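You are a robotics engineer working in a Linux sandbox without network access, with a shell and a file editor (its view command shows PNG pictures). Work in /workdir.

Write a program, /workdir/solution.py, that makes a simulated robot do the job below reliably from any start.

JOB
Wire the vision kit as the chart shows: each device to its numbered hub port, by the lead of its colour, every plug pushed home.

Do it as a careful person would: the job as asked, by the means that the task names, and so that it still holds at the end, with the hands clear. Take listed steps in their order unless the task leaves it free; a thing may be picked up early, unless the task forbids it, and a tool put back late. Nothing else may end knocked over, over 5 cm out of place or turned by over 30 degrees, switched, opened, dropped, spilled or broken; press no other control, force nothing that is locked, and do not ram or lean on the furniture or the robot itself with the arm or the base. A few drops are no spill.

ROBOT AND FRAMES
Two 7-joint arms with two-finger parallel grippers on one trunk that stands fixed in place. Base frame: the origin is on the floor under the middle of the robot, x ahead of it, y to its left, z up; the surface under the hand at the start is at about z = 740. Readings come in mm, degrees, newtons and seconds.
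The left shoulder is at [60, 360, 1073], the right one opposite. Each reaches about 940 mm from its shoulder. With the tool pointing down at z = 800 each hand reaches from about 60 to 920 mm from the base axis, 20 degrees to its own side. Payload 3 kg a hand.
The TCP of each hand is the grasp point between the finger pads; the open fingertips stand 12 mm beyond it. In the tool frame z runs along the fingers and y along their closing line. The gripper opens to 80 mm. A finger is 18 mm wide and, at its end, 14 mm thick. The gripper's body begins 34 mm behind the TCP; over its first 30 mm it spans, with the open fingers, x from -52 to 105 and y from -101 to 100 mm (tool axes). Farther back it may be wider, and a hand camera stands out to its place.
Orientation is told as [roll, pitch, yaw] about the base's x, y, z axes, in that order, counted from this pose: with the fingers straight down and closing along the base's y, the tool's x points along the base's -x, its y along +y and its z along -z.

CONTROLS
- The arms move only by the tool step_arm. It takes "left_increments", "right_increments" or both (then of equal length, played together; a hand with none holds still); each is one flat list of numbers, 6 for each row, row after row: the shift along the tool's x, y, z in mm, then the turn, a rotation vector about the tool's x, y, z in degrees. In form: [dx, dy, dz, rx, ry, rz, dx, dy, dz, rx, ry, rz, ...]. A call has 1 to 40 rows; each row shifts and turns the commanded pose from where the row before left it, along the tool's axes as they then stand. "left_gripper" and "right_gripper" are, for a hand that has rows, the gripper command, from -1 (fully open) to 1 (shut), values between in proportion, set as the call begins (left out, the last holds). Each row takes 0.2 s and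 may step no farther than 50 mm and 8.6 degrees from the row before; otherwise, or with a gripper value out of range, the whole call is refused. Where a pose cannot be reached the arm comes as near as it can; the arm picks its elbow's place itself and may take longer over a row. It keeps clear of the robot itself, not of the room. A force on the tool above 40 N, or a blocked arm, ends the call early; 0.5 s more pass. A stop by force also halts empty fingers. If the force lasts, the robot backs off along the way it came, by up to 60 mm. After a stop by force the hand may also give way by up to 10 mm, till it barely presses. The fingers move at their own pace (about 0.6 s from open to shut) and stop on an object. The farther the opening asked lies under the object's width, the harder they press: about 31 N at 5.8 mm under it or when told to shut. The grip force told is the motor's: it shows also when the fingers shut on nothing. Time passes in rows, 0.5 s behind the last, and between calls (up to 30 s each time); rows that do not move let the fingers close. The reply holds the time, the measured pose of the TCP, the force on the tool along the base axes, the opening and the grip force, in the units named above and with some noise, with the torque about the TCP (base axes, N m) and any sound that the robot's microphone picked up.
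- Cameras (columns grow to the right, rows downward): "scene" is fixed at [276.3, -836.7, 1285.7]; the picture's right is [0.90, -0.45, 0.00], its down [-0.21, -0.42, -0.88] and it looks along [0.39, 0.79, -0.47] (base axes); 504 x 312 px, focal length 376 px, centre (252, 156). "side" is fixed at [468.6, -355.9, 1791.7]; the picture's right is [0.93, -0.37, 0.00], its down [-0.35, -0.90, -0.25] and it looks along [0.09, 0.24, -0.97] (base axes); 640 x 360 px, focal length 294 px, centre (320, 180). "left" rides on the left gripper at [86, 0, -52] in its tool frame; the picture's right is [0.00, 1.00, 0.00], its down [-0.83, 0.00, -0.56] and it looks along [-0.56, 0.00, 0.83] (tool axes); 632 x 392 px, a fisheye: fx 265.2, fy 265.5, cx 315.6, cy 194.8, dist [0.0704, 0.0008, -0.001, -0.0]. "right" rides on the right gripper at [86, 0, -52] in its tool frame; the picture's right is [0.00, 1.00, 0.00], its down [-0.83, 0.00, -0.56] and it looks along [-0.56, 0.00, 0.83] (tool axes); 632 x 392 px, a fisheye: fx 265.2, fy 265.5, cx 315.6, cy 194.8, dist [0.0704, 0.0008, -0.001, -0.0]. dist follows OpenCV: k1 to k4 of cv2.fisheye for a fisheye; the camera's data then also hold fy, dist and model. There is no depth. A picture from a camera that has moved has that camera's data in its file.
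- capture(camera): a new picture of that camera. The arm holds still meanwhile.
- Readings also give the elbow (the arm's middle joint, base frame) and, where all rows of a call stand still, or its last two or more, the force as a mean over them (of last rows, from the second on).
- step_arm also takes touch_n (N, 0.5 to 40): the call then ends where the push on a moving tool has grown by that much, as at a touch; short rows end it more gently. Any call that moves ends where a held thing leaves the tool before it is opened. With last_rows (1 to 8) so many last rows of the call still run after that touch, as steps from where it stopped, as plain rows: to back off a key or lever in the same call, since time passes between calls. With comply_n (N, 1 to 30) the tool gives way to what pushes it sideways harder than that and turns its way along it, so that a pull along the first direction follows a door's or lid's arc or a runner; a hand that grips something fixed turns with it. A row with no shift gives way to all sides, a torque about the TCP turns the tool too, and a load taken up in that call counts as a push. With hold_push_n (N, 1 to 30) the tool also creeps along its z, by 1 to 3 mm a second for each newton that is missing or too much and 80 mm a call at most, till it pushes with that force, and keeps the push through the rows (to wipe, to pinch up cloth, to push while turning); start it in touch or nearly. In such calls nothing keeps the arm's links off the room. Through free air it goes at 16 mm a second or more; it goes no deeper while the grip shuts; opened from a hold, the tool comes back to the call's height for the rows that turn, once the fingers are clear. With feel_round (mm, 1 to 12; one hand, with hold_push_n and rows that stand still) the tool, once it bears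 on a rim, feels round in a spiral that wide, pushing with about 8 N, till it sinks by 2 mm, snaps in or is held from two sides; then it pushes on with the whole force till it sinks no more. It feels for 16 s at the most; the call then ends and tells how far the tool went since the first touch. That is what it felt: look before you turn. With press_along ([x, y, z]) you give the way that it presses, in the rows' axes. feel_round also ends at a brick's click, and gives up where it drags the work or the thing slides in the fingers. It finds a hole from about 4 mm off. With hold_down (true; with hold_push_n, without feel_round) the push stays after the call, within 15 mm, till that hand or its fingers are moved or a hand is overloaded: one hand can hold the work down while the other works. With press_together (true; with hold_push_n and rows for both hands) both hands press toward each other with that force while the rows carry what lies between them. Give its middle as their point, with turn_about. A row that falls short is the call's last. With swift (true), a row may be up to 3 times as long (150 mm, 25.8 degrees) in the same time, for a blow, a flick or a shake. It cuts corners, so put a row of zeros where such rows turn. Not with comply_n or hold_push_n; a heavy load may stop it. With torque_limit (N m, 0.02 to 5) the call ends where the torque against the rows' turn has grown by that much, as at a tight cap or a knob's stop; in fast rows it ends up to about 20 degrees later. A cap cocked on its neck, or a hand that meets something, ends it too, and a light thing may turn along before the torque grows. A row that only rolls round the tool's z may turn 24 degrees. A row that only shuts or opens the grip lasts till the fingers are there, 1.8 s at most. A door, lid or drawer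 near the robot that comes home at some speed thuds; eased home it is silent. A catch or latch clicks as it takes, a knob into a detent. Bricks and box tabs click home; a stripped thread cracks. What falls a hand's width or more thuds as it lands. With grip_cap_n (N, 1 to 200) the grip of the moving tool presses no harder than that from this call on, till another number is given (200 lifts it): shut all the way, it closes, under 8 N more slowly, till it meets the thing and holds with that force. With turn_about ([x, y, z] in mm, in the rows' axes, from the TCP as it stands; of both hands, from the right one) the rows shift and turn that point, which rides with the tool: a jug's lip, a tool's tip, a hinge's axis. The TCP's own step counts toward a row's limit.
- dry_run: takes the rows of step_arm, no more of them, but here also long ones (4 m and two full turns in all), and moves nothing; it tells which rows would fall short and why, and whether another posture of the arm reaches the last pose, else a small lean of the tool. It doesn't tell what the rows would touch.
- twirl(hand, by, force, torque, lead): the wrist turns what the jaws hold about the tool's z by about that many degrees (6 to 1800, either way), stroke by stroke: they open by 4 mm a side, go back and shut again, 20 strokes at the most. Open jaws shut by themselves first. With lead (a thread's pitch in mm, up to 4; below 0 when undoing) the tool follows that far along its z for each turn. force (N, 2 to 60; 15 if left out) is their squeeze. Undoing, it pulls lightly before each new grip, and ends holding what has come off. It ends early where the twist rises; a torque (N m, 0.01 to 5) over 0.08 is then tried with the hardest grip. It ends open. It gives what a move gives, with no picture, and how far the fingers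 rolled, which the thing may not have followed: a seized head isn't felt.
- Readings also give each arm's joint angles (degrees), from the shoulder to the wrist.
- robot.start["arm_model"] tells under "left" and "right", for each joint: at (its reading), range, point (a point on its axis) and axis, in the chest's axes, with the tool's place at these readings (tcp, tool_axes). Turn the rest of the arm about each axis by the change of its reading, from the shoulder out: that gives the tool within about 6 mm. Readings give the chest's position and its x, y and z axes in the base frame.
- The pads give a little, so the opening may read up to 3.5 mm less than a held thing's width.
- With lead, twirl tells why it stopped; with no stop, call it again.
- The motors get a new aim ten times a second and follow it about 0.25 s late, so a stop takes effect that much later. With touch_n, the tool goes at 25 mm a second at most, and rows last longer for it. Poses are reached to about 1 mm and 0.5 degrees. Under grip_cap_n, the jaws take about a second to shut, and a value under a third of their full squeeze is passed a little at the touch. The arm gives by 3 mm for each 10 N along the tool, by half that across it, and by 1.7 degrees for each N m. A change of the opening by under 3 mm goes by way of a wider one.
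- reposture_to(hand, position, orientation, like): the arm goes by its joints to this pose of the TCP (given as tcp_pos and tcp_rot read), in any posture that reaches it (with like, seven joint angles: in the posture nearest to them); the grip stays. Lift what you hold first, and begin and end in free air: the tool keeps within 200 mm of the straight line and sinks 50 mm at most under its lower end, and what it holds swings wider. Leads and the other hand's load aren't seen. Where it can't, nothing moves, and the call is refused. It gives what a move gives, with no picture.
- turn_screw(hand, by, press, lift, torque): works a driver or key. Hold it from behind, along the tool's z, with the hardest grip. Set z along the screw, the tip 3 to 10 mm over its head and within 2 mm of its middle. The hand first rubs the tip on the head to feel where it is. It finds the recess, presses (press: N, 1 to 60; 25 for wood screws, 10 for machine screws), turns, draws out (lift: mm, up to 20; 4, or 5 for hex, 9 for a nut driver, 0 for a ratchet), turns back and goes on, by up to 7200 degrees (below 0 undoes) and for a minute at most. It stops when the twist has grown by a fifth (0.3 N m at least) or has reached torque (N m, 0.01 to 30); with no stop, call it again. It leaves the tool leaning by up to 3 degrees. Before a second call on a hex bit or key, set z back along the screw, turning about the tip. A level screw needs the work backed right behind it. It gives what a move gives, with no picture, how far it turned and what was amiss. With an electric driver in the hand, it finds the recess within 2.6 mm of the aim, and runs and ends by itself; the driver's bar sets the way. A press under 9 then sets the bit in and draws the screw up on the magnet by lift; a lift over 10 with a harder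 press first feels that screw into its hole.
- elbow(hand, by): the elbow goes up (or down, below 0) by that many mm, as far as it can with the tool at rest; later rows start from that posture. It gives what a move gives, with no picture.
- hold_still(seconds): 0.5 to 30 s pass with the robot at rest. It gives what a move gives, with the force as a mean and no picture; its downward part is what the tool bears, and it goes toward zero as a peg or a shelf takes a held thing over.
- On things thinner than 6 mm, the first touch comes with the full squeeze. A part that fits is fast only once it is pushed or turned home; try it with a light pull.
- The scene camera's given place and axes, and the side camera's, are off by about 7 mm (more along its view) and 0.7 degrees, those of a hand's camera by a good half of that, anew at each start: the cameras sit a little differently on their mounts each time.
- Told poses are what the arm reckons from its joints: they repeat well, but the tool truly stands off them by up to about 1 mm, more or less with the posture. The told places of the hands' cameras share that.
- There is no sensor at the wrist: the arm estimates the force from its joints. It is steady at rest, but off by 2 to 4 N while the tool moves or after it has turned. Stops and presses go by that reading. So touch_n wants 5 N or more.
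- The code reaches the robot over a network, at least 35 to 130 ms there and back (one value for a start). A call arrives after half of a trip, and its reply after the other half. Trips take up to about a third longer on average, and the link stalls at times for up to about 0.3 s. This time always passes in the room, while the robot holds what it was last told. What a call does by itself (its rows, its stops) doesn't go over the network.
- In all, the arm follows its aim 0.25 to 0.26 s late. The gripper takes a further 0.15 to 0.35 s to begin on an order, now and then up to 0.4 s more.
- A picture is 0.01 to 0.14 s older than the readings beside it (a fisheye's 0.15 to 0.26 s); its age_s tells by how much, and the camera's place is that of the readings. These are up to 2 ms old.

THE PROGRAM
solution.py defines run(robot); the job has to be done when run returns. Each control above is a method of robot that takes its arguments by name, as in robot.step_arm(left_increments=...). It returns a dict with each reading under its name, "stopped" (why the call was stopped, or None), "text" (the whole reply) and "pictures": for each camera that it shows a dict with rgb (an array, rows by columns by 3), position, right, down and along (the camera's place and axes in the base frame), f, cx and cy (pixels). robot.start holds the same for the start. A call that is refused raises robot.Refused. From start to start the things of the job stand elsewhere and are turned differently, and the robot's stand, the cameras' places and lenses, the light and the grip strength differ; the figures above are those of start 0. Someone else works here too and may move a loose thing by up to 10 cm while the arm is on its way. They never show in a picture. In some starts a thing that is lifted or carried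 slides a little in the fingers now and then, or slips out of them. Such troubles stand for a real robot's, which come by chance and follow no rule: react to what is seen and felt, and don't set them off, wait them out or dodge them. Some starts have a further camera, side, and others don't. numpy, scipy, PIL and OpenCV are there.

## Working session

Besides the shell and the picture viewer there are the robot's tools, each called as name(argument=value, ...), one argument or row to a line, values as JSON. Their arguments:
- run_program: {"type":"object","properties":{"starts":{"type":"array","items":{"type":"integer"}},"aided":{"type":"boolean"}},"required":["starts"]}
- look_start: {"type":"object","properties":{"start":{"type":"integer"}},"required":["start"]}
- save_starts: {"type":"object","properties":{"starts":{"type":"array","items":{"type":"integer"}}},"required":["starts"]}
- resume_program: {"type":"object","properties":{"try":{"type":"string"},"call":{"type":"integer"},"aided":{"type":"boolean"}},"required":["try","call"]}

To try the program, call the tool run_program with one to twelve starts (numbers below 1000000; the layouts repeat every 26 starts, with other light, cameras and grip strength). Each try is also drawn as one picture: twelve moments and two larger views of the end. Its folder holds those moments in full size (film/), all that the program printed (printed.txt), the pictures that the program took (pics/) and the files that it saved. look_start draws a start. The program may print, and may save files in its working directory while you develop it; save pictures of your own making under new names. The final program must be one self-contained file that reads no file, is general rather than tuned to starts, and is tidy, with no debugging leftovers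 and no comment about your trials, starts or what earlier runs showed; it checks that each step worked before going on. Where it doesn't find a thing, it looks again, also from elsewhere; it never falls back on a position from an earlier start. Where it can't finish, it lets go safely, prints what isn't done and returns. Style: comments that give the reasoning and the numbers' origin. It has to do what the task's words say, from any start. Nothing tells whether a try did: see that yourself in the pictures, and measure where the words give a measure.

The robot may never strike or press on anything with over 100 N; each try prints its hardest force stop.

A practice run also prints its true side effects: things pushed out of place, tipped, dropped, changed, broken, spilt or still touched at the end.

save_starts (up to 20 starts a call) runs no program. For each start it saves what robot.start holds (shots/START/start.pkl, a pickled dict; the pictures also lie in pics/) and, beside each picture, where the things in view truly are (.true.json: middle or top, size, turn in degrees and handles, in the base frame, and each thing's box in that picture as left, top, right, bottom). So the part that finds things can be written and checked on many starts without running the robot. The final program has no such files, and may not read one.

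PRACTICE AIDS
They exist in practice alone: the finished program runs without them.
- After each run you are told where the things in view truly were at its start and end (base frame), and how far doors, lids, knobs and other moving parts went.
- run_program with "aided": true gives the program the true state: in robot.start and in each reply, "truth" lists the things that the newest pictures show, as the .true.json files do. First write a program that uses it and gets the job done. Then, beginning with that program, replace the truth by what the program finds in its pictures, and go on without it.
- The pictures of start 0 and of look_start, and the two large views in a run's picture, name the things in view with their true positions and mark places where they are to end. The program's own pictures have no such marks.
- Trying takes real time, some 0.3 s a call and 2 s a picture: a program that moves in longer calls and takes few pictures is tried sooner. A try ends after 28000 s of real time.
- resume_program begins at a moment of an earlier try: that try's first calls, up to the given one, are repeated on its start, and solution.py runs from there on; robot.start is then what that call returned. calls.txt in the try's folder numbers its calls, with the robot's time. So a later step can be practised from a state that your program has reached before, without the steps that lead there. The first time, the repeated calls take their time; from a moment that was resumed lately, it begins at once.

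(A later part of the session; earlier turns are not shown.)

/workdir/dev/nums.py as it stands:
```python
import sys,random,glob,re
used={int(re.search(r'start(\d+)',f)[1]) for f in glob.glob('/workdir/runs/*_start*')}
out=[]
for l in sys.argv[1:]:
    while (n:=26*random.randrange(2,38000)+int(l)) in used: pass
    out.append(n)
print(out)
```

```bash
cd /workdir/dev; cp -r src src_048; ./build.sh final; cd ..; wc solution.py; awk 'length>100' solution.py | head; grep -n 'DEV\|dev\b\|open(\|pickle\|imwrite\|truth' solution.py | head; cat dev/src/10_head.py dev/src/20_view.py dev/src/30_hand.py
```

```text
 1834 11126 90676 solution.py
33:DEVICES = {"LIGHT A": 340.0, "CAMERA": 255.0, "INFEED": 170.0,
36:SOCKETS = {**DEVICES, **PORTS}    # name: y
74:    for name, y in DEVICES.items():
542:    marks = [("orange", sensor + DEVICES["OUTFEED"] * Y), ("blue", sensor + DEVICES["INFEED"] * Y),
544:             ("teal", lattice((15, 43), (-14, 14), [74]) + DEVICES["ENCODER"] * Y)]
553:                origins = spot - axes @ [17, DEVICES["OUTFEED"], 60] + shifts
715:    for y in DEVICES.values():
719:    names, match = read_words(fields, list(DEVICES))
720:    return dict(zip(names, DEVICES)) if match > 0.55 else None
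770:        devices, device_match = read_words(column(-0.85, -0.04), list(DEVICES))
"""Wire the vision kit as its chart shows.

The program finds the row of devices, calibrates both hand cameras, and reads the chart against
the devices' name plates. It lays the two outermost devices' leads out of the way, and then wires
from the hub outward. Each round it looks at one lead, chooses one action (plug in, or else bring
the plug to where the fingers can take it) and checks the outcome by the grip's width, the plug's
snap and the next pictures. At the end it looks at all twelve sockets again.

Lengths are in mm, angles in degrees. All planning is in the kit's frame: the origin lies on the
table under the middle of the hub's face, x points into the sockets, y to the left and z up.
Sizes of the kit and the leads were measured in calibrated pictures; those of the hand come from
the robot's description and from pictures of one hand taken by the other.
"""
import itertools
from collections import defaultdict, namedtuple
from functools import cached_property

import cv2
import numpy as np
from scipy import ndimage
from scipy.optimize import least_squares, linear_sum_assignment
from scipy.spatial import cKDTree
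from scipy.spatial.transform import Rotation

# --------------------------------------------------------------------------------------------
# The things
# --------------------------------------------------------------------------------------------

TABLE_Z = 740.0        # as the task tells it; refined from the sockets' height
BENCH_DEPTH = 285.0    # table top in front of the kit
SOCKET_Z = 45.0
# The hub and the devices are screwed down in one row, which is located as a whole.
DEVICES = {"LIGHT A": 340.0, "CAMERA": 255.0, "INFEED": 170.0,
           "OUTFEED": -170.0, "ENCODER": -255.0, "LIGHT B": -340.0}
PORTS = {f"HUB {n}": 34.0 * (3.5 - n) for n in range(1, 7)}
SOCKETS = {**DEVICES, **PORTS}    # name: y

# A plug's own frame sits in the middle of its square body, with x toward the pin.
PLUG_HALF = np.array([13.0, 6.5, 6.5])
PIN_LENGTH = 9.5
BOOT_END = -24.0
CORD_RADIUS = 2.2
CORD_LENGTH = 360.0

# Hue and saturation once a picture is balanced so that the table is grey.
TINTS = {"red": (4, 0.75), "yellow": (47, 0.79), "green": (136, 0.60), "blue": (218, 0.75),
         "purple": (275, 0.51), "orange": (23, 0.80), "teal": (180, 0.58)}
COLOURS = ("red", "yellow", "green", "blue", "purple", "white")


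def box(x, y, z):
    """An axis-parallel box as its low and high corner, from three ranges."""
    return np.sort(np.array([x, y, z], float), axis=1).T


def kit_parts():
    """The fixed kit as (box, colours of lead that cannot be told from that part)."""
    # Each part of a device: its x range, half its width, its z range, and those colours.
    light = [((-1, 24), 15, (28, 123), {"white"})]
    bodies = {
        "LIGHT A": light,
        "LIGHT B": light,
        "CAMERA": [((0, 42), 21, (28, 77), set()), ((6, 38), 8, (77, 123), set()),
                   ((9, 35), 16, (77, 123), set())],
        "INFEED": [((0, 34), 12, (28, 82), {"blue", "red", "purple"})],
        "OUTFEED": [((0, 34), 12, (28, 82), {"red", "yellow"})],
        "ENCODER": [((0, 45), 15, (28, 58), {"white"}), ((2, 56), 27, (58, 88), set()),
                    ((25, 33), 4, (88, 108), {"white"})]}
    stand = [((-1, 61), 37, (0, 4), {"white"}), ((43, 55), 34, (4, 8), {"white"}),
             ((0, 4), 33, (0, 28), {"white"}), ((4, 26), 13, (0, 28), {"white"})]
    parts = [(box((0, 88), (-109, 109), (0, 16)), set()),
             (box((0, 88), (-109, 109), (16, 79)), {"white"}),
             (box((6, 88), (-132, 132), (0, 8)), {"white"})]
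    for name, y in DEVICES.items():
        parts += [(box(x, (y - half, y + half), z), alike)
                  for x, half, z, alike in stand + bodies[name]]
    return parts


PLUG_BOX = box((BOOT_END, PLUG_HALF[0] + PIN_LENGTH), (-7, 7), (-7, 7))
KIT_PARTS = kit_parts()
KIT_BOXES = np.array([part for part, _ in KIT_PARTS])

# The hand, in tool axes. First the outline that the camera sees of a shut finger's rubber pad.
PAD_EDGES = np.array([[(8.8, 2.5, 9.5), (8.8, 9.5, 9.5)], [(8.8, 9.7, 9.5), (8.8, 9.8, -5.8)],
                      [(8.8, 8.8, -5.8), (-8.8, 8.8, -5.8)], [(-8.8, 8.5, -5.8), (-8.8, 2, -5.8)]])
PAD_BACK, FINGERTIP = -5.8, 12.0
HAND_BOXES = np.array([
    box((-20, 20), (-102, 102), (-110, -34)),     # gripper body
    box((-52, -20), (-18, 18), (-78, -41)),       # block opposite the camera
    box((-46, 46), (-60, 60), (-190, -95)),       # flange
    box((20, 80), (-6, 6), (-92, -64)),           # camera bracket
    box((73, 107), (-13, 13), (-76, -55)),        # camera, a cube standing on its edge
    box((84, 96), (-13, 13), (-55, -45))])
FULL_OPENING = 80.0


def finger_boxes(opening):
    """Both fingers at this opening: the 14 mm tip, then the shank, which widens to 26 mm."""
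    half = opening / 2
    steps = [(9, 0, 14.5, (PAD_BACK, FINGERTIP)), (9.5, 7, 20, (-13, PAD_BACK)),
             (11, 10, 26, (-36, -13))]
    return np.array([box((-x, x), (side * (half + inner), side * (half + outer)), z)
                     for x, inner, outer, z in steps for side in (-1, 1)])


class Trouble(Exception):
    """The job cannot go on."""


# --------------------------------------------------------------------------------------------
# Geometry
# --------------------------------------------------------------------------------------------

X, Y, Z = np.eye(3)


def turn(vector):
    """Rotation matrix of a rotation vector."""
    return cv2.Rodrigues(np.radians(np.asarray(vector, float)))[0]


def wrap(angle):
    return (angle + 180.0) % 360.0 - 180.0


def heading(vector):
    return np.degrees(np.arctan2(vector[..., 1], vector[..., 0]))


def length(vector):
    return np.linalg.norm(vector, axis=-1)


def unit(vector):
    return vector / (length(vector)[..., None] + 1e-9)


def lattice(*ranges):
    """All combinations of the ranges' values, one in each row."""
    return np.stack(np.meshgrid(*ranges, indexing="ij"), -1).reshape(-1, len(ranges)).astype(float)


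class Pose:
    """A frame given by its origin and its axes (columns) in an outer frame."""

    def __init__(self, at=(0, 0, 0), axes=np.eye(3)):
        self.at = np.array(at, float)
        self.axes = np.array(axes, float)

    def __matmul__(self, inner):
        return Pose(self.outer(inner.at), self.axes @ inner.axes)

    def outer(self, points):
        return np.asarray(points) @ self.axes.T + self.at

    def inner(self, points):
        return (np.asarray(points) - self.at) @ self.axes

    def inverse(self):
        return Pose(self.inner(np.zeros(3)), self.axes.T)

    def shifted(self, by):
        return Pose(self.at + by, self.axes)

    def at_height(self, z):
        return self.shifted((z - self.at[2]) * Z)

    def turn_to(self, other):
        return Rotation.from_matrix(self.axes.T @ other.axes).as_rotvec(degrees=True)

    def steps_to(self, other, shift, angle):
        """Poses on the straight way to the other one, at most so many mm and degrees apart."""
        way, spin = other.at - self.at, self.turn_to(other)
        count = max(1, int(np.ceil(max(length(way) / shift, length(spin) / angle))))
        return [Pose(self.at + way * k / count, self.axes @ turn(spin * k / count))
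                for k in range(1, count + 1)]


def tool_pose(at, yaw=0.0, tilt=0.0):
    """The tool with its camera behind it, facing `yaw`, its fingers swung forward by `tilt`."""
    return Pose(at, turn(yaw * Z) @ turn(-tilt * Y) @ np.diag([-1.0, 1.0, -1.0]))


def seat_of(socket):
    """The middle of a plug that is pushed home."""
    return np.array([-PLUG_HALF[0], SOCKETS[socket], SOCKET_Z])


def ray_span(origin, rays, bounds):
    """Where rays enter and leave boxes; a ray misses if it would leave before it enters."""
    rays = np.where(np.abs(rays) < 1e-6, 1e-6, rays)
    low, high = (bounds[..., 0, :] - origin) / rays, (bounds[..., 1, :] - origin) / rays
    return np.minimum(low, high).max(-1), np.maximum(low, high).min(-1)


def grown(boxes, margin):
    return boxes + np.array([[-margin], [margin]])


def gap(pose, boxes, fixed):
    """The least gap between boxes that ride with the pose and fixed ones (separating axes)."""
    own = pose.axes.T
    axes = np.concatenate([np.eye(3), own, unit(np.cross(np.eye(3)[:, None], own)).reshape(9, 3)])
    apart = np.abs((pose.outer(boxes.mean(1)) @ axes.T)[:, None] - fixed.mean(1) @ axes.T)
    own_sizes = np.ptp(boxes, axis=1) @ np.abs(own @ axes.T)
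    fixed_sizes = np.ptp(fixed, axis=1) @ np.abs(axes.T)
    return (apart - (own_sizes[:, None] + fixed_sizes) / 2).max(-1).min()


# --------------------------------------------------------------------------------------------
# Pictures
# --------------------------------------------------------------------------------------------

# The rims of a unit cube's faces, in short pieces because a fisheye bends straight lines.
SQUARE = np.transpose([np.interp(np.arange(32) / 8, range(5), side)
                       for side in ([0, 1, 1, 0, 0], [0, 0, 1, 1, 0])])
CUBE_FACES = np.array([np.insert(SQUARE, axis, end, 1) for axis in range(3) for end in (0, 1)])


class Lens:
    """OpenCV's fisheye model."""

    def __init__(self, picture):
        self.focal = np.array([picture["f"], picture["fy"]])
        self.centre = np.array([picture["cx"], picture["cy"]])
        self.series = np.append(np.asarray(picture["dist"])[::-1], 1.0)
        rows, columns = picture["rgb"].shape[:2]
        flat = (np.stack(np.meshgrid(range(columns), range(rows)), -1) - self.centre) / self.focal
        bent = angle = length(flat)[..., None]
        for _ in range(15):
            angle = bent / np.polyval(self.series, angle ** 2)
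        self.rays = np.concatenate([unit(flat) * np.sin(angle), np.cos(angle)], -1)
        self.rays = self.rays.astype(np.float32)
        # The image circle is as wide as the picture; its rim is blurred.
        self.unlit = bent[..., 0] * self.focal[0] > columns / 2 - 8

    def project(self, points):
        angle = np.arctan2(length(points[..., :2]), points[..., 2])[..., None]
        bent = angle * np.polyval(self.series, np.minimum(angle, 1.5) ** 2)
        return self.centre + self.focal * bent * unit(points[..., :2])


def sample(image, pixels, outside=0.0):
    """Interpolated values of a one-channel image at (column, row) places."""
    return ndimage.map_coordinates(np.asarray(image, np.float32), [pixels[..., 1], pixels[..., 0]],
                                   order=1, cval=outside)


def blur(image, sigma):
    return cv2.GaussianBlur(np.asarray(image, np.float32), (0, 0), sigma)


def widened(mask, pixels):
    disc = cv2.getStructuringElement(cv2.MORPH_ELLIPSE, (2 * pixels + 1,) * 2)
    return cv2.dilate(mask.astype(np.uint8), disc) > 0


def blobs(mask, least):
    """The connected patches of at least so many pixels, largest first, as (column, row) lists."""
    count, labels, stats, _ = cv2.connectedComponentsWithStats(mask.astype(np.uint8))
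    areas = stats[:, cv2.CC_STAT_AREA]
    return [np.argwhere(labels == k)[:, ::-1]
            for k in sorted(range(1, count), key=lambda k: -areas[k]) if areas[k] >= least]


# depth: pixels within the lead's outline (negative outside); blind: where it could be unseen.
Evidence = namedtuple("Evidence", "depth blind")


class View:
    """One picture of a hand's camera."""

    def __init__(self, hand, picture):
        self.hand, self.lens = hand, hand.lens
        self.rgb = np.asarray(picture["rgb"], np.uint8)
        self.told_camera = Pose(picture["position"], np.transpose(
            [picture["right"], picture["down"], picture["along"]]))
        self.told_tool = hand.told_pose()
        self.opening = hand.opening()
        self.evidences = {}

    @property
    def camera(self):
        return self.hand.kit.inverse() @ self.told_camera @ self.hand.mount

    @property
    def tool(self):
        return self.hand.kit.inverse() @ self.told_tool

    def project(self, points):
        return self.lens.project(self.camera.inner(points))

    def pixel_size(self, points):
        return length(points - self.camera.at) / self.lens.focal[0]

    def rays(self, pixels):
        return self.lens.rays[pixels[..., 1], pixels[..., 0]] @ self.camera.axes.T

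    def at_height(self, pixels, z):
        """Where the pixels' rays come down to that height (very far off if they don't)."""
        rays, origin = self.rays(pixels), self.camera.at
        return origin + rays * ((z - origin[2]) / np.minimum(rays[..., 2], -1e-3))[..., None]

    def flattened(self, origin, right, down, size):
        """The brightness over a plane; right and down are one pixel's steps."""
        places = lattice(range(size[1]), range(size[0])) @ np.array([down, right]) + origin
        return sample(self.brightness, self.project(places)).reshape(size[::-1])

    def outline(self, boxes, frame=Pose()):
        """The pixels that these boxes, given in that frame, cover."""
        mask = np.zeros(self.rgb.shape[:2], np.uint8)
        for low, high in boxes:
            for face in self.project(frame.outer(low + CUBE_FACES * (high - low))):
                cv2.fillPoly(mask, [np.int32(face.round())], 1)
        return mask > 0

    @cached_property
    def brightness(self):
        return self.rgb.max(2).astype(np.float32)

    @cached_property
    def hidden(self):
        """Pixels that show the hand itself, or nothing."""
        boxes = [*grown(finger_boxes(self.opening), 0.5), grown(HAND_BOXES[0], 3)]
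        return self.outline(boxes, self.tool) | self.lens.unlit

    @cached_property
    def kit_outlines(self):
        """For each colour, the pixels where the kit looks like it; under None, the whole kit."""
        return {key: self.outline([grown(bounds, 1.5) for bounds, alike in KIT_PARTS
                                   if key is None or key in alike]) for key in (None, *COLOURS)}

    @cached_property
    def hsv(self):
        """Hue, saturation and value, with the table in front of the kit as neutral grey."""
        pixels = np.argwhere(~self.hidden)[::23, ::-1]
        x, y, _ = self.at_height(pixels, 0.0).T
        pixels = pixels[(x < -20) & (x > 15 - BENCH_DEPTH) & (np.abs(y) < 550)]
        if len(pixels) > 500:
            self.hand.grey = np.median(self.rgb[pixels[:, 1], pixels[:, 0]], axis=0) + 0.5
        return cv2.cvtColor(blur(self.rgb / self.hand.grey, 0.6), cv2.COLOR_RGB2HSV)

    def tinted(self, tint):
        """Pixels of that hue with a good half of its saturation."""
        hue, saturation = TINTS[tint]
        spread = 11 if hue < 60 else 20    # red, orange and yellow lie close together
        h, s, v = cv2.split(self.hsv)
        return ((np.abs(wrap(h - hue)) < spread) & (s > 0.56 * saturation) & (s * v > 0.14)
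                & ~self.lens.unlit)

    @cached_property
    def leads(self):
        """The pixels of each lead. White is what is far brighter than the table around it."""
        _, saturation, value = cv2.split(self.hsv)
        masks = {}
        for colour in TINTS.keys() & COLOURS:
            # Blur spreads a strong colour; a third of its strength still keeps the shaded sides.
            strength = saturation * value * self.tinted(colour)
            masks[colour] = strength > cv2.dilate(strength, np.ones((7, 7))) / 3
        plain = ~widened(np.any(list(masks.values()), axis=0), 1) & ~self.hidden
        table = open_table = (plain & ~self.kit_outlines[None])[::4, ::4]
        coarse = value[::4, ::4]
        for _ in range(3):
            level = (blur(coarse * table, 6) + 1e-3) / (blur(table, 6) + 1e-3)
            table = open_table & (coarse < 1.25 * level)
        # The white lead is about 2.1 times as bright as the table, its shaded sides 1.2 times.
        glow = value / cv2.resize(level, value.shape[::-1]) * (plain & (saturation < 0.27))
        masks["white"] = (glow > 1.2) & widened(glow > 1.45, 3)
        return {colour: masks[colour] & ~self.kit_outlines[colour] for colour in COLOURS}

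    def shows_hooked(self, colour):
        """Whether that lead hangs on a finger.

        So near the camera a cord is 12 pixels wide, and it crosses a finger of 35.
        """
        return any(self.hidden[blob[:, 1], blob[:, 0]].sum() > 280
                   for blob in blobs(self.leads[colour], 1200))

    def evidence(self, colour):
        """What the picture tells of one lead."""
        if colour not in self.evidences:
            own = self.leads[colour]
            others = np.any([mask for key, mask in self.leads.items() if key != colour], axis=0)
            blind = (widened(others, 2) | self.hidden | self.kit_outlines[colour]) & ~own
            inside, outside = (cv2.distanceTransform(np.uint8(mask), cv2.DIST_L2, 5)
                               for mask in (own, ~own))
            depth = blur(np.where(own, inside - 0.5, 0.5 - np.minimum(outside, 99)), 0.6)
            self.evidences[colour] = Evidence(depth, blind.astype(np.float32))
        return self.evidences[colour]

    def depth_in(self, colour, points):
        """How many mm the points seem to lie within the lead's outline; NaN if it can't be told."""
        evidence, pixels = self.evidence(colour), self.project(points)
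        depth = sample(evidence.depth, pixels) * self.pixel_size(points)
        behind_kit = (points[..., 0] > 0) & (sample(self.kit_outlines[None], pixels) > 0.5)
        blind = (sample(evidence.blind, pixels, 1.0) > 0.5) | (behind_kit & (depth < 0))
        return np.where(blind, np.nan, depth)


# --------------------------------------------------------------------------------------------
# Moving a hand
# --------------------------------------------------------------------------------------------

ROW_TIME = 0.2
STILL_ROW = [0.0] * 6
TRAVEL_Z = 170.0    # with the TCP this high the hand clears the whole kit
PUSH_N = 20.0       # ample for a plug, and half of what stops the arm


class Hand:
    """One arm with its gripper and camera. Its methods take and give poses in the kit's frame."""

    def __init__(self, robot, name, kit):
        self.robot, self.name = robot, name
        self.side = 1 if name == "left" else -1
        self.reply = robot.start
        self.lens = Lens(robot.start["pictures"][name])
        self.shoulder = np.add(robot.start["chest position"],
                               robot.start["arm_model"][name]["point"][0])
        self.kit = kit        # as this arm reckons it, which takes up the arm's own error
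        self.mount = Pose()   # the true camera in the frame of the told one
        self.grey = np.full(3, 90.0)
        self.jolted = False   # whether this hand may have loosened a seated plug

    def reading(self, key):
        return np.array(self.reply[f"{self.name}_{key}"], float)

    def told_pose(self):
        """The tool's pose in the base frame."""
        spin = Rotation.from_euler("xyz", self.reading("tcp_rot"), degrees=True).as_matrix()
        return Pose(self.reading("tcp_pos"), spin @ tool_pose(np.zeros(3)).axes)

    def pose(self):
        return self.kit.inverse() @ self.told_pose()

    def opening(self):
        return float(self.reading("gripper_width"))

    def holds(self, plug):
        """Whether the shut fingers stand as wide as a plug, or else a cord.

        A plug measures 13 mm over its sides and 18 over its edges; the pads give 1 to 2 mm.
        """
        return 10.5 < self.opening() < 18 if plug else 1.5 < self.opening() < 6.5

    def heard(self, sound):
        return sound in str(self.reply.get("heard", ""))

    def reaches(self, pose):
        """Whether the arm gets there with some slack in its elbow and its last joint.

        By the arm's model the wrist lies 207 mm behind the TCP and 88 mm to the side, at most
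        719 mm from the shoulder, and the last joint turns 119 degrees outward, 209 inward.
        """
        x, y, z = (self.kit @ pose).inner(self.shoulder) + 207 * Z
        outward = self.side * np.degrees(np.arctan2(y, x))
        return np.hypot(np.hypot(x, y) - 88, z) < 708 and -150 < outward < 108

    def play(self, rows, opening=None, **options):
        """Send rows, 40 at a time. True if they all ran."""
        if opening is not None:
            options[f"{self.name}_gripper"] = float(1 - 2 * opening / FULL_OPENING)
        for first in range(0, len(rows), 40):
            options[f"{self.name}_increments"] = np.ravel(rows[first:first + 40]).tolist()
            self.reply = self.robot.step_arm(**options)
            self.jolted |= self.heard("pop")
            if self.reply["stopped"]:
                return False
        return True

    def move(self, *poses, speed=200.0, rest=0, **options):
        """Go through the poses on straight lines, then stand for `rest` rows. True if there.

        The rows count from the measured pose, so a short last move takes out the arm's offset.
        """
        rows, last = [], self.pose()
        for pose in poses:
            for step in last.steps_to(pose, speed * ROW_TIME, 8.0):
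                rows.append([*last.inner(step.at), *last.turn_to(step)])
                last = step
        ran = self.play(rows + [STILL_ROW] * rest, **options)
        reached = self.pose()
        return ran and length(reached.at - last.at) < 6 and length(reached.turn_to(last)) < 3

    def grip(self, opening):
        """Set the fingers. They may take 0.75 s to begin, so wait till they stand."""
        self.play([STILL_ROW] * 3, opening)
        if abs(self.opening() - opening) > 2 and self.reading("finger_force") < 10:
            self.play([STILL_ROW] * 3, opening)

    def push(self, rows, **options):
        """Press toward the sockets for so many rows."""
        self.play([STILL_ROW] * rows, hold_push_n=PUSH_N,
                  press_along=self.pose().axes[0].tolist(), **options)

    def unwind(self):
        """Bring the elbow back up and the wrist back behind the hand; they drift with use."""
        joints = self.reading("joint angles")
        if abs(joints[2]) < 30 and abs(joints[4]) < 30:
            return
        bearing = -self.side * heading(self.told_pose().at - self.shoulder)
        like = [bearing, 30, 0, 100, 0, 50, bearing + self.side * self.reading("tcp_rot")[2]]
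        try:
            self.reply = self.robot.reposture_to(
                hand=self.name, position=self.reading("tcp_pos").tolist(),
                orientation=self.reading("tcp_rot").tolist(), like=[float(a) for a in like])
        except self.robot.Refused:
            pass    # nothing moved; it is tried again after the next scan

    def look(self):
        return View(self, self.robot.capture(camera=self.name)["pictures"][self.name])

    def look_from(self, *poses, **options):
        """Move, and stand for two rows: a picture is up to 0.26 s older than its told pose."""
        self.move(*poses, rest=2, **options)
        return self.look()

    def rise(self):
        if self.pose().at[2] < TRAVEL_Z - 5:
            self.move(self.pose().at_height(TRAVEL_Z))

    def park(self):
        """Rise, and stand before the own shoulder, out of the other arm's way."""
        spot = self.kit.inverse() @ tool_pose(self.shoulder + [380, self.side * 50, -10])
        if length(self.pose().at - spot.at) > 10:
            self.rise()
            self.move(spot, speed=240)
```

```bash
cd /workdir/dev; python3 nums.py 12 13 14 15 16 17 18 19 20 21 22 23
```

```text
[542398, 223015, 611976, 710725, 439624, 865427, 883992, 154017, 487182, 91229, 614948, 139149]
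```

run_program(
  starts=[542398,223015,611976,710725,439624,865427,883992,154017,487182,91229,614948,139149],
)

```text
start 542398: the program ran to its end; ended at 739 s after 436 calls; force stops 0; side effects: none; picture: runs/049_start542398/film.png
truly, at the start (base frame, mm): yellow lead middle [640.0, -143.0, 743.0]; yellow plug middle [689.0, -50.0, 746.0], turned -20.0 degrees; yellow plug middle [734.0, -67.0, 746.0], turned -20.0 degrees; red lead middle [636.0, 235.0, 743.0]; red plug middle [744.0, 284.0, 746.0], turned -77.0 degrees; red plug middle [755.0, 237.0, 746.0], turned -77.0 degrees; white lead middle [609.0, -232.0, 743.0]; white plug middle [696.0, -152.0, 746.0], turned -59.0 degrees; white plug middle [721.0, -193.0, 746.0], turned -59.0 degrees; green lead middle [685.0, -21.0, 743.0]; green plug middle [732.0, 70.0, 746.0], turned -16.0 degrees; green plug middle [778.0, 57.0, 746.0], turned -16.0 degrees; purple lead middle [671.0, -545.0, 743.0]; purple plug middle [724.0, -440.0, 746.0], turned -39.0 degrees; purple plug middle [761.0, -470.0, 746.0], turned -39.0 degrees; blue lead middle [640.0, -410.0, 743.0]
truly, at the end (base frame, mm): yellow lead middle [685.0, 66.0, 766.0]; yellow plug middle [776.0, 190.0, 785.0], turned -90.0 degrees; yellow plug middle [776.0, -65.0, 785.0], turned -90.0 degrees; red lead middle [679.0, -15.0, 766.0]; red plug middle [776.0, 105.0, 785.0], turned -90.0 degrees; red plug middle [776.0, -133.0, 785.0], turned -90.0 degrees; white lead middle [672.0, -74.0, 761.0]; white plug middle [776.0, 20.0, 785.0], turned -90.0 degrees; white plug middle [776.0, -167.0, 785.0], turned -90.0 degrees; green lead middle [680.0, -200.0, 763.0]; green plug middle [776.0, -99.0, 785.0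], turned -90.0 degrees; green plug middle [776.0, -320.0, 785.0], turned -90.0 degrees; purple lead middle [674.0, -302.0, 762.0]; purple plug middle [776.0, -201.0, 785.0], turned -90.0 degrees; purple plug middle [776.0, -405.0, 785.0], turned -90.0 degrees; blue lead middle [683.0, -361.0, 767.0]
All twelve plugs are home as the chart shows.

start 223015: the program ran to its end; ended at 827 s after 491 calls; force stops 0; side effects: none; picture: runs/049_start223015/film.png
truly, at the start (base frame, mm): yellow lead middle [628.0, -4.0, 743.0]; yellow plug middle [720.0, 70.0, 746.0], turned -63.0 degrees; yellow plug middle [742.0, 28.0, 746.0], turned -63.0 degrees; red lead middle [684.0, 228.0, 743.0]; red plug middle [699.0, 346.0, 746.0], turned -19.0 degrees; red plug middle [744.0, 330.0, 746.0], turned -19.0 degrees; white lead middle [612.0, -154.0, 743.0]; white plug middle [687.0, -63.0, 746.0], turned -51.0 degrees; white plug middle [717.0, -100.0, 746.0], turned -51.0 degrees; green lead middle [570.0, 112.0, 743.0]; green plug middle [668.0, 177.0, 746.0], turned -68.0 degrees; green plug middle [686.0, 132.0, 746.0], turned -68.0 degrees; purple lead middle [688.0, -457.0, 743.0]; purple plug middle [723.0, -344.0, 746.0], turned -29.0 degrees; purple plug middle [765.0, -368.0, 746.0], turned -29.0 degrees; blue lead middle [615.0, -274.0, 743.0]
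truly, at the end (base frame, mm): yellow lead middle [684.0, 161.0, 766.0]; yellow plug middle [776.0, 290.0, 786.0], turned -89.0 degrees; yellow plug middle [775.0, 35.0, 786.0], turned -90.0 degrees; red lead middle [679.0, 85.0, 766.0]; red plug middle [776.0, 205.0, 785.0], turned -90.0 degrees; red plug middle [776.0, -33.0, 785.0], turned -90.0 degrees; white lead middle [672.0, 26.0, 762.0]; white plug middle [776.0, 120.0, 785.0], turned -90.0 degrees; white plug middle [776.0, -67.0, 785.0], turned -90.0 degrees; green lead middle [677.0, -109.0, 763.0]; green plug middle [776.0, 1.0, 785.0], turned -89.0 degrees; green plug middle [776.0, -220.0, 785.0], turned -90.0 degrees; purple lead middle [674.0, -201.0, 762.0]; purple plug middle [776.0, -101.0, 785.0], turned -90.0 degrees; purple plug middle [776.0, -305.0, 785.0], turned -90.0 degrees; blue lead middle [684.0, -261.0, 766.0]
All twelve plugs are home as the chart shows.

start 611976: the program ran to its end; ended at 763 s after 448 calls; force stops 0; side effects: none; picture: runs/049_start611976/film.png
truly, at the start (base frame, mm): yellow lead middle [638.0, -19.0, 743.0]; yellow plug middle [698.0, 82.0, 746.0], turned -42.0 degrees; yellow plug middle [734.0, 49.0, 746.0], turned -42.0 degrees; red lead middle [655.0, 191.0, 743.0]; red plug middle [693.0, 304.0, 746.0], turned -30.0 degrees; red plug middle [733.0, 277.0, 746.0], turned -30.0 degrees; white lead middle [602.0, -122.0, 743.0]; white plug middle [697.0, -52.0, 746.0], turned -63.0 degrees; white plug middle [717.0, -95.0, 746.0], turned -66.0 degrees; green lead middle [654.0, 105.0, 744.0]; green plug middle [729.0, 192.0, 746.0], turned -51.0 degrees; green plug middle [751.0, 172.0, 746.0], turned -47.0 degrees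; purple lead middle [671.0, -427.0, 744.0]; purple plug middle [682.0, -309.0, 747.0], turned -17.0 degrees; purple plug middle [740.0, -328.0, 746.0], turned -24.0 degrees; blue lead middle [670.0, -329.0, 743.0]
truly, at the end (base frame, mm): yellow lead middle [684.0, 161.0, 766.0]; yellow plug middle [776.0, 290.0, 785.0], turned -90.0 degrees; yellow plug middle [776.0, 35.0, 785.0], turned -90.0 degrees; red lead middle [680.0, 85.0, 765.0]; red plug middle [776.0, 205.0, 785.0], turned -90.0 degrees; red plug middle [776.0, -33.0, 785.0], turned -90.0 degrees; white lead middle [672.0, 25.0, 761.0]; white plug middle [776.0, 120.0, 785.0], turned -90.0 degrees; white plug middle [776.0, -67.0, 785.0], turned -91.0 degrees; green lead middle [677.0, -108.0, 763.0]; green plug middle [776.0, 1.0, 785.0], turned -90.0 degrees; green plug middle [776.0, -220.0, 785.0], turned -90.0 degrees; purple lead middle [674.0, -202.0, 763.0]; purple plug middle [776.0, -101.0, 785.0], turned -90.0 degrees; purple plug middle [776.0, -305.0, 785.0], turned -90.0 degrees; blue lead middle [683.0, -261.0, 768.0]
All twelve plugs are home as the chart shows.

start 710725: the program ran to its end; ended at 700 s after 417 calls; force stops 0; side effects: none; picture: runs/049_start710725/film.png
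truly, at the start (base frame, mm): yellow lead middle [632.0, -41.0, 744.0]; yellow plug middle [691.0, 56.0, 746.0], turned -44.0 degrees; yellow plug middle [731.0, 29.0, 746.0], turned -44.0 degrees; red lead middle [647.0, 270.0, 743.0]; red plug middle [734.0, 350.0, 746.0], turned -60.0 degrees; red plug middle [759.0, 308.0, 746.0], turned -60.0 degrees; white lead middle [627.0, -151.0, 743.0]; white plug middle [699.0, -57.0, 746.0], turned -49.0 degrees; white plug middle [730.0, -94.0, 746.0], turned -49.0 degrees; green lead middle [552.0, -45.0, 744.0]; green plug middle [573.0, 77.0, 746.0], turned -20.0 degrees; green plug middle [609.0, 49.0, 747.0], turned -15.0 degrees; purple lead middle [680.0, -433.0, 743.0]; purple plug middle [722.0, -323.0, 746.0], turned -33.0 degrees; purple plug middle [762.0, -349.0, 746.0], turned -33.0 degrees; blue lead middle [649.0, -254.0, 743.0]
truly, at the end (base frame, mm): yellow lead middle [684.0, 162.0, 770.0]; yellow plug middle [776.0, 35.0, 785.0], turned 90.0 degrees; yellow plug middle [776.0, 290.0, 785.0], turned 90.0 degrees; red lead middle [679.0, 85.0, 766.0]; red plug middle [776.0, 205.0, 785.0], turned -90.0 degrees; red plug middle [776.0, -33.0, 785.0], turned -90.0 degrees; white lead middle [672.0, 26.0, 761.0]; white plug middle [776.0, 120.0, 785.0], turned -89.0 degrees; white plug middle [776.0, -67.0, 785.0], turned -90.0 degrees; green lead middle [697.0, -109.0, 768.0]; green plug middle [775.0, 1.0, 784.0], turned 91.0 degrees; green plug middle [776.0, -220.0, 785.0], turned 89.0 degrees; purple lead middle [674.0, -201.0, 762.0]; purple plug middle [776.0, -101.0, 785.0], turned -90.0 degrees; purple plug middle [776.0, -305.0, 785.0], turned -90.0 degrees; blue lead middle [683.0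, -260.0, 769.0]
All twelve plugs are home as the chart shows.

start 439624: the program ran to its end; ended at 741 s after 438 calls; force stops 0; side effects: none; picture: runs/049_start439624/film.png
truly, at the start (base frame, mm): yellow lead middle [627.0, 69.0, 743.0]; yellow plug middle [701.0, 161.0, 746.0], turned -51.0 degrees; yellow plug middle [732.0, 124.0, 746.0], turned -51.0 degrees; red lead middle [659.0, 301.0, 743.0]; red plug middle [737.0, 362.0, 746.0], turned -38.0 degrees; red plug middle [775.0, 332.0, 746.0], turned -38.0 degrees; white lead middle [649.0, -63.0, 743.0]; white plug middle [717.0, 33.0, 746.0], turned -47.0 degrees; white plug middle [750.0, -2.0, 746.0], turned -47.0 degrees; green lead middle [628.0, 191.0, 743.0]; green plug middle [691.0, 291.0, 746.0], turned -44.0 degrees; green plug middle [726.0, 257.0, 746.0], turned -44.0 degrees; purple lead middle [658.0, -334.0, 743.0]; purple plug middle [726.0, -237.0, 746.0], turned -47.0 degrees; purple plug middle [759.0, -272.0, 746.0], turned -47.0 degrees; blue lead middle [650.0, -150.0, 743.0]
truly, at the end (base frame, mm): yellow lead middle [684.0, 261.0, 765.0]; yellow plug middle [776.0, 390.0, 785.0], turned -89.0 degrees; yellow plug middle [776.0, 135.0, 785.0], turned -90.0 degrees; red lead middle [685.0, 198.0, 766.0]; red plug middle [776.0, 305.0, 785.0], turned -90.0 degrees; red plug middle [776.0, 67.0, 785.0], turned -90.0 degrees; white lead middle [672.0, 126.0, 761.0]; white plug middle [776.0, 220.0, 785.0], turned -90.0 degrees; white plug middle [776.0, 33.0, 785.0], turned -90.0 degrees; green lead middle [677.0, -9.0, 762.0]; green plug middle [776.0, 101.0, 785.0], turned -90.0 degrees; green plug middle [776.0, -120.0, 785.0],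 turned -90.0 degrees; purple lead middle [674.0, -102.0, 763.0]; purple plug middle [776.0, -1.0, 785.0], turned -90.0 degrees; purple plug middle [776.0, -205.0, 785.0], turned -90.0 degrees; blue lead middle [683.0, -161.0, 768.0]
All twelve plugs are home as the chart shows.

start 865427: the program ran to its end; ended at 687 s after 397 calls; force stops 0; side effects: none; picture: runs/049_start865427/film.png
truly, at the start (base frame, mm): yellow lead middle [641.0, 16.0, 743.0]; yellow plug middle [726.0, 99.0, 746.0], turned -58.0 degrees; yellow plug middle [751.0, 58.0, 746.0], turned -58.0 degrees; red lead middle [521.0, 165.0, 737.0]; red plug middle [602.0, 237.0, 746.0], turned -46.0 degrees; red plug middle [635.0, 202.0, 746.0], turned -47.0 degrees; white lead middle [653.0, -181.0, 743.0]; white plug middle [678.0, -66.0, 746.0], turned -24.0 degrees; white plug middle [722.0, -85.0, 746.0], turned -24.0 degrees; green lead middle [471.0, 99.0, 729.0]; green plug middle [578.0, 143.0, 747.0], turned -80.0 degrees; green plug middle [587.0, 96.0, 747.0], turned -80.0 degrees; purple lead middle [643.0, -416.0, 743.0]; purple plug middle [732.0, -339.0, 746.0], turned -61.0 degrees; purple plug middle [756.0, -381.0, 746.0], turned -61.0 degrees; blue lead middle [688.0, -307.0, 743.0]
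truly, at the end (base frame, mm): yellow lead middle [684.0, 162.0, 766.0]; yellow plug middle [776.0, 290.0, 785.0], turned -90.0 degrees; yellow plug middle [776.0, 35.0, 785.0], turned -90.0 degrees; red lead middle [681.0, 91.0, 767.0]; red plug middle [776.0, 205.0, 785.0], turned -90.0 degrees; red plug middle [776.0, -33.0, 785.0], turned -90.0 degrees; white lead middle [672.0, 26.0, 762.0]; white plug middle [776.0, 120.0, 785.0], turned -90.0 degrees; white plug middle [776.0, -67.0, 785.0], turned -90.0 degrees; green lead middle [677.0, -110.0, 763.0]; green plug middle [776.0, 1.0, 785.0], turned -90.0 degrees; green plug middle [776.0, -220.0, 785.0], turned -90.0 degrees; purple lead middle [674.0, -203.0, 763.0]; purple plug middle [776.0, -101.0, 785.0], turned -90.0 degrees; purple plug middle [776.0, -305.0, 785.0], turned -90.0 degrees; blue lead middle [683.0, -256.0, 769.0]
All twelve plugs are home as the chart shows.

start 883992: the program ran to its end; ended at 684 s after 409 calls; force stops 1, the hardest at 40 N; side effects: none; picture: runs/049_start883992/film.png
truly, at the start (base frame, mm): yellow lead middle [637.0, 119.0, 743.0]; yellow plug middle [723.0, 202.0, 746.0], turned -60.0 degrees; yellow plug middle [747.0, 160.0, 746.0], turned -60.0 degrees; red lead middle [632.0, 349.0, 743.0]; red plug middle [724.0, 423.0, 746.0], turned -63.0 degrees; red plug middle [746.0, 381.0, 746.0], turned -63.0 degrees; white lead middle [632.0, -88.0, 743.0]; white plug middle [662.0, 24.0, 746.0], turned -23.0 degrees; white plug middle [706.0, 6.0, 746.0], turned -23.0 degrees; green lead middle [502.0, 80.0, 739.0]; green plug middle [564.0, 180.0, 746.0], turned -44.0 degrees; green plug middle [599.0, 147.0, 746.0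], turned -44.0 degrees; purple lead middle [613.0, -298.0, 743.0]; purple plug middle [705.0, -224.0, 746.0], turned -63.0 degrees; purple plug middle [726.0, -267.0, 746.0], turned -63.0 degrees; blue lead middle [612.0, -206.0, 743.0]
truly, at the end (base frame, mm): yellow lead middle [683.0, 261.0, 766.0]; yellow plug middle [776.0, 390.0, 785.0], turned -90.0 degrees; yellow plug middle [776.0, 135.0, 785.0], turned -90.0 degrees; red lead middle [679.0, 186.0, 765.0]; red plug middle [776.0, 305.0, 785.0], turned -90.0 degrees; red plug middle [776.0, 67.0, 785.0], turned -90.0 degrees; white lead middle [672.0, 129.0, 761.0]; white plug middle [776.0, 220.0, 785.0], turned -90.0 degrees; white plug middle [776.0, 33.0, 785.0], turned -91.0 degrees; green lead middle [677.0, -8.0, 763.0]; green plug middle [776.0, 101.0, 785.0], turned -90.0 degrees; green plug middle [776.0, -120.0, 785.0], turned -90.0 degrees; purple lead middle [674.0, -102.0, 763.0]; purple plug middle [776.0, -1.0, 785.0], turned -90.0 degrees; purple plug middle [776.0, -205.0, 785.0], turned -90.0 degrees; blue lead middle [683.0, -161.0, 768.0]
All twelve plugs are home as the chart shows.

start 154017: the program ran to its end; ended at 831 s after 478 calls; force stops 0; side effects: none; picture: runs/049_start154017/film.png
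truly, at the start (base frame, mm): yellow lead middle [629.0, 54.0, 743.0]; yellow plug middle [678.0, 162.0, 746.0], turned -36.0 degrees; yellow plug middle [717.0, 134.0, 746.0], turned -36.0 degrees; red lead middle [532.0, 326.0, 742.0]; red plug middle [608.0, 417.0, 746.0], turned -52.0 degrees; red plug middle [638.0, 379.0, 746.0], turned -52.0 degrees; white lead middle [601.0, -40.0, 744.0]; white plug middle [683.0, 42.0, 747.0], turned -56.0 degrees; white plug middle [711.0, 5.0, 746.0], turned -58.0 degrees; green lead middle [631.0, 166.0, 743.0]; green plug middle [701.0, 258.0, 746.0], turned -43.0 degrees; green plug middle [736.0, 225.0, 746.0], turned -43.0 degrees; purple lead middle [651.0, -339.0, 743.0]; purple plug middle [687.0, -226.0, 746.0], turned -30.0 degrees; purple plug middle [729.0, -250.0, 746.0], turned -30.0 degrees; blue lead middle [633.0, -180.0, 743.0]
truly, at the end (base frame, mm): yellow lead middle [684.0, 263.0, 766.0]; yellow plug middle [776.0, 390.0, 785.0], turned -90.0 degrees; yellow plug middle [775.0, 135.0, 786.0], turned -90.0 degrees; red lead middle [679.0, 186.0, 765.0]; red plug middle [776.0, 305.0, 785.0], turned -90.0 degrees; red plug middle [776.0, 67.0, 785.0], turned -90.0 degrees; white lead middle [672.0, 126.0, 761.0]; white plug middle [776.0, 220.0, 785.0], turned -90.0 degrees; white plug middle [776.0, 33.0, 785.0], turned -90.0 degrees; green lead middle [677.0, -5.0, 763.0]; green plug middle [776.0, 101.0, 785.0], turned -89.0 degrees; green plug middle [776.0, -120.0, 785.0], turned -90.0 degrees; purple lead middle [674.0, -101.0, 763.0]; purple plug middle [776.0, -1.0, 785.0], turned -90.0 degrees; purple plug middle [776.0, -205.0, 785.0], turned -90.0 degrees; blue lead middle [683.0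, -161.0, 768.0]
All twelve plugs are home as the chart shows.

start 487182: the program ran to its end; ended at 718 s after 426 calls; force stops 0; side effects: none; picture: runs/049_start487182/film.png
truly, at the start (base frame, mm): yellow lead middle [673.0, -33.0, 743.0]; yellow plug middle [706.0, 80.0, 746.0], turned -28.0 degrees; yellow plug middle [748.0, 58.0, 746.0], turned -28.0 degrees; red lead middle [735.0, 301.0, 758.0]; red plug middle [811.0, 383.0, 746.0], turned -58.0 degrees; red plug middle [837.0, 342.0, 747.0], turned -58.0 degrees; white lead middle [630.0, -135.0, 744.0]; white plug middle [712.0, -51.0, 747.0], turned -56.0 degrees; white plug middle [740.0, -91.0, 746.0], turned -56.0 degrees; green lead middle [670.0, 83.0, 743.0]; green plug middle [713.0, 190.0, 746.0], turned -29.0 degrees; green plug middle [755.0, 167.0, 746.0], turned -29.0 degrees; purple lead middle [651.0, -362.0, 744.0]; purple plug middle [760.0, -316.0, 747.0], turned -75.0 degrees; purple plug middle [767.0, -357.0, 746.0], turned -76.0 degrees; blue lead middle [663.0, -315.0, 744.0]
truly, at the end (base frame, mm): yellow lead middle [685.0, 163.0, 765.0]; yellow plug middle [776.0, 290.0, 786.0], turned -90.0 degrees; yellow plug middle [776.0, 35.0, 785.0], turned -90.0 degrees; red lead middle [682.0, 75.0, 770.0]; red plug middle [776.0, 205.0, 785.0], turned -90.0 degrees; red plug middle [775.0, -33.0, 784.0], turned -90.0 degrees; white lead middle [695.0, 20.0, 768.0]; white plug middle [776.0, -67.0, 785.0], turned -90.0 degrees; white plug middle [776.0, 120.0, 785.0], turned 90.0 degrees; green lead middle [688.0, -83.0, 762.0]; green plug middle [776.0, 1.0, 785.0], turned -90.0 degrees; green plug middle [776.0, -220.0, 785.0], turned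 -91.0 degrees; purple lead middle [674.0, -203.0, 763.0]; purple plug middle [776.0, -101.0, 785.0], turned -90.0 degrees; purple plug middle [776.0, -305.0, 785.0], turned -90.0 degrees; blue lead middle [683.0, -261.0, 768.0]
All twelve plugs are home as the chart shows.

start 91229: the program ran to its end; ended at 915 s after 564 calls; force stops 0; side effects: none; picture: runs/049_start91229/film.png
truly, at the start (base frame, mm): yellow lead middle [627.0, -40.0, 743.0]; yellow plug middle [698.0, 55.0, 746.0], turned -47.0 degrees; yellow plug middle [729.0, 17.0, 746.0], turned -49.0 degrees; red lead middle [634.0, 263.0, 743.0]; red plug middle [747.0, 299.0, 746.0], turned -84.0 degrees; red plug middle [752.0, 252.0, 746.0], turned -84.0 degrees; white lead middle [634.0, -171.0, 757.0]; white plug middle [704.0, -79.0, 747.0], turned -129.0 degrees; white plug middle [724.0, -103.0, 746.0], turned 6.0 degrees; green lead middle [600.0, 101.0, 743.0]; green plug middle [682.0, 186.0, 746.0], turned -56.0 degrees; green plug middle [709.0, 146.0, 746.0], turned -56.0 degrees; purple lead middle [669.0, -422.0, 743.0]; purple plug middle [676.0, -304.0, 746.0], turned -15.0 degrees; purple plug middle [723.0, -316.0, 746.0], turned -15.0 degrees; blue lead middle [665.0, -279.0, 743.0]
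truly, at the end (base frame, mm): yellow lead middle [681.0, 159.0, 781.0]; yellow plug middle [776.0, 290.0, 785.0], turned -89.0 degrees; yellow plug middle [776.0, 35.0, 785.0], turned -90.0 degrees; red lead middle [680.0, 80.0, 764.0]; red plug middle [776.0, 205.0, 785.0], turned -90.0 degrees; red plug middle [776.0, -33.0, 785.0], turned -90.0 degrees; white lead middle [680.0, 36.0, 769.0]; white plug middle [776.0, 120.0, 785.0], turned 87.0 degrees; white plug middle [775.0, -67.0, 784.0], turned 14.0 degrees; green lead middle [682.0, -125.0, 762.0]; green plug middle [776.0, 1.0, 785.0], turned -89.0 degrees; green plug middle [776.0, -220.0, 785.0], turned -91.0 degrees; purple lead middle [674.0, -203.0, 763.0]; purple plug middle [776.0, -101.0, 785.0], turned -90.0 degrees; purple plug middle [776.0, -305.0, 785.0], turned -90.0 degrees; blue lead middle [686.0, -255.0, 770.0]
All twelve plugs are home as the chart shows.

start 614948: the program ran to its end; ended at 722 s after 425 calls; force stops 0; side effects: none; picture: runs/049_start614948/film.png
truly, at the start (base frame, mm): yellow lead middle [661.0, 79.0, 744.0]; yellow plug middle [699.0, 174.0, 746.0], turned -12.0 degrees; yellow plug middle [746.0, 165.0, 746.0], turned -12.0 degrees; red lead middle [693.0, 303.0, 743.0]; red plug middle [730.0, 404.0, 746.0], turned -14.0 degrees; red plug middle [776.0, 393.0, 746.0], turned -14.0 degrees; white lead middle [619.0, -15.0, 743.0]; white plug middle [719.0, 49.0, 746.0], turned -69.0 degrees; white plug middle [736.0, 4.0, 746.0], turned -69.0 degrees; green lead middle [679.0, 141.0, 743.0]; green plug middle [693.0, 258.0, 746.0], turned -18.0 degrees; green plug middle [738.0, 243.0, 746.0], turned -18.0 degrees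; purple lead middle [650.0, -253.0, 743.0]; purple plug middle [752.0, -194.0, 746.0], turned -72.0 degrees; purple plug middle [767.0, -240.0, 747.0], turned -72.0 degrees; blue lead middle [606.0, -111.0, 743.0]
truly, at the end (base frame, mm): yellow lead middle [685.0, 267.0, 766.0]; yellow plug middle [776.0, 390.0, 785.0], turned -90.0 degrees; yellow plug middle [776.0, 135.0, 785.0], turned -90.0 degrees; red lead middle [681.0, 192.0, 766.0]; red plug middle [776.0, 305.0, 786.0], turned -90.0 degrees; red plug middle [776.0, 67.0, 785.0], turned -90.0 degrees; white lead middle [672.0, 125.0, 762.0]; white plug middle [776.0, 220.0, 785.0], turned -90.0 degrees; white plug middle [776.0, 33.0, 785.0], turned -90.0 degrees; green lead middle [677.0, -9.0, 763.0]; green plug middle [775.0, 101.0, 786.0], turned -89.0 degrees; green plug middle [776.0, -120.0, 785.0], turned -90.0 degrees; purple lead middle [674.0, -102.0, 763.0]; purple plug middle [776.0, -1.0, 785.0], turned -90.0 degrees; purple plug middle [776.0, -205.0, 785.0], turned -90.0 degrees; blue lead middle [683.0, -161.0, 768.0]
All twelve plugs are home as the chart shows.

start 139149: the program ran to its end; ended at 774 s after 460 calls; force stops 0; side effects: none; picture: runs/049_start139149/film.png
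truly, at the start (base frame, mm): yellow lead middle [616.0, -10.0, 743.0]; yellow plug middle [717.0, 51.0, 746.0], turned -71.0 degrees; yellow plug middle [733.0, 6.0, 746.0], turned -71.0 degrees; red lead middle [551.0, 212.0, 743.0]; red plug middle [643.0, 287.0, 746.0], turned -62.0 degrees; red plug middle [665.0, 245.0, 746.0], turned -62.0 degrees; white lead middle [599.0, -200.0, 743.0]; white plug middle [675.0, -111.0, 746.0], turned -52.0 degrees; white plug middle [705.0, -149.0, 746.0], turned -52.0 degrees; green lead middle [673.0, 17.0, 748.0]; green plug middle [695.0, 130.0, 746.0], turned -23.0 degrees; green plug middle [739.0, 112.0, 746.0], turned -23.0 degrees; purple lead middle [665.0, -479.0, 743.0]; purple plug middle [719.0, -374.0, 746.0], turned -39.0 degrees; purple plug middle [756.0, -404.0, 746.0], turned -39.0 degrees; blue lead middle [633.0, -365.0, 743.0]
truly, at the end (base frame, mm): yellow lead middle [684.0, 111.0, 766.0]; yellow plug middle [776.0, 240.0, 785.0], turned -90.0 degrees; yellow plug middle [776.0, -15.0, 785.0], turned -90.0 degrees; red lead middle [679.0, 35.0, 765.0]; red plug middle [776.0, 155.0, 785.0], turned -89.0 degrees; red plug middle [776.0, -83.0, 785.0], turned -90.0 degrees; white lead middle [672.0, -24.0, 761.0]; white plug middle [776.0, 70.0, 785.0], turned -90.0 degrees; white plug middle [776.0, -117.0, 785.0], turned -90.0 degrees; green lead middle [678.0, -158.0, 765.0]; green plug middle [776.0, -49.0, 785.0], turned -90.0 degrees; green plug middle [776.0, -270.0, 785.0], turned -91.0 degrees; purple lead middle [674.0, -252.0, 763.0]; purple plug middle [776.0, -151.0, 785.0], turned -90.0 degrees; purple plug middle [776.0, -355.0, 785.0], turned -90.0 degrees; blue lead middle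 [683.0, -309.0, 770.0]
All twelve plugs are home as the chart shows.
```

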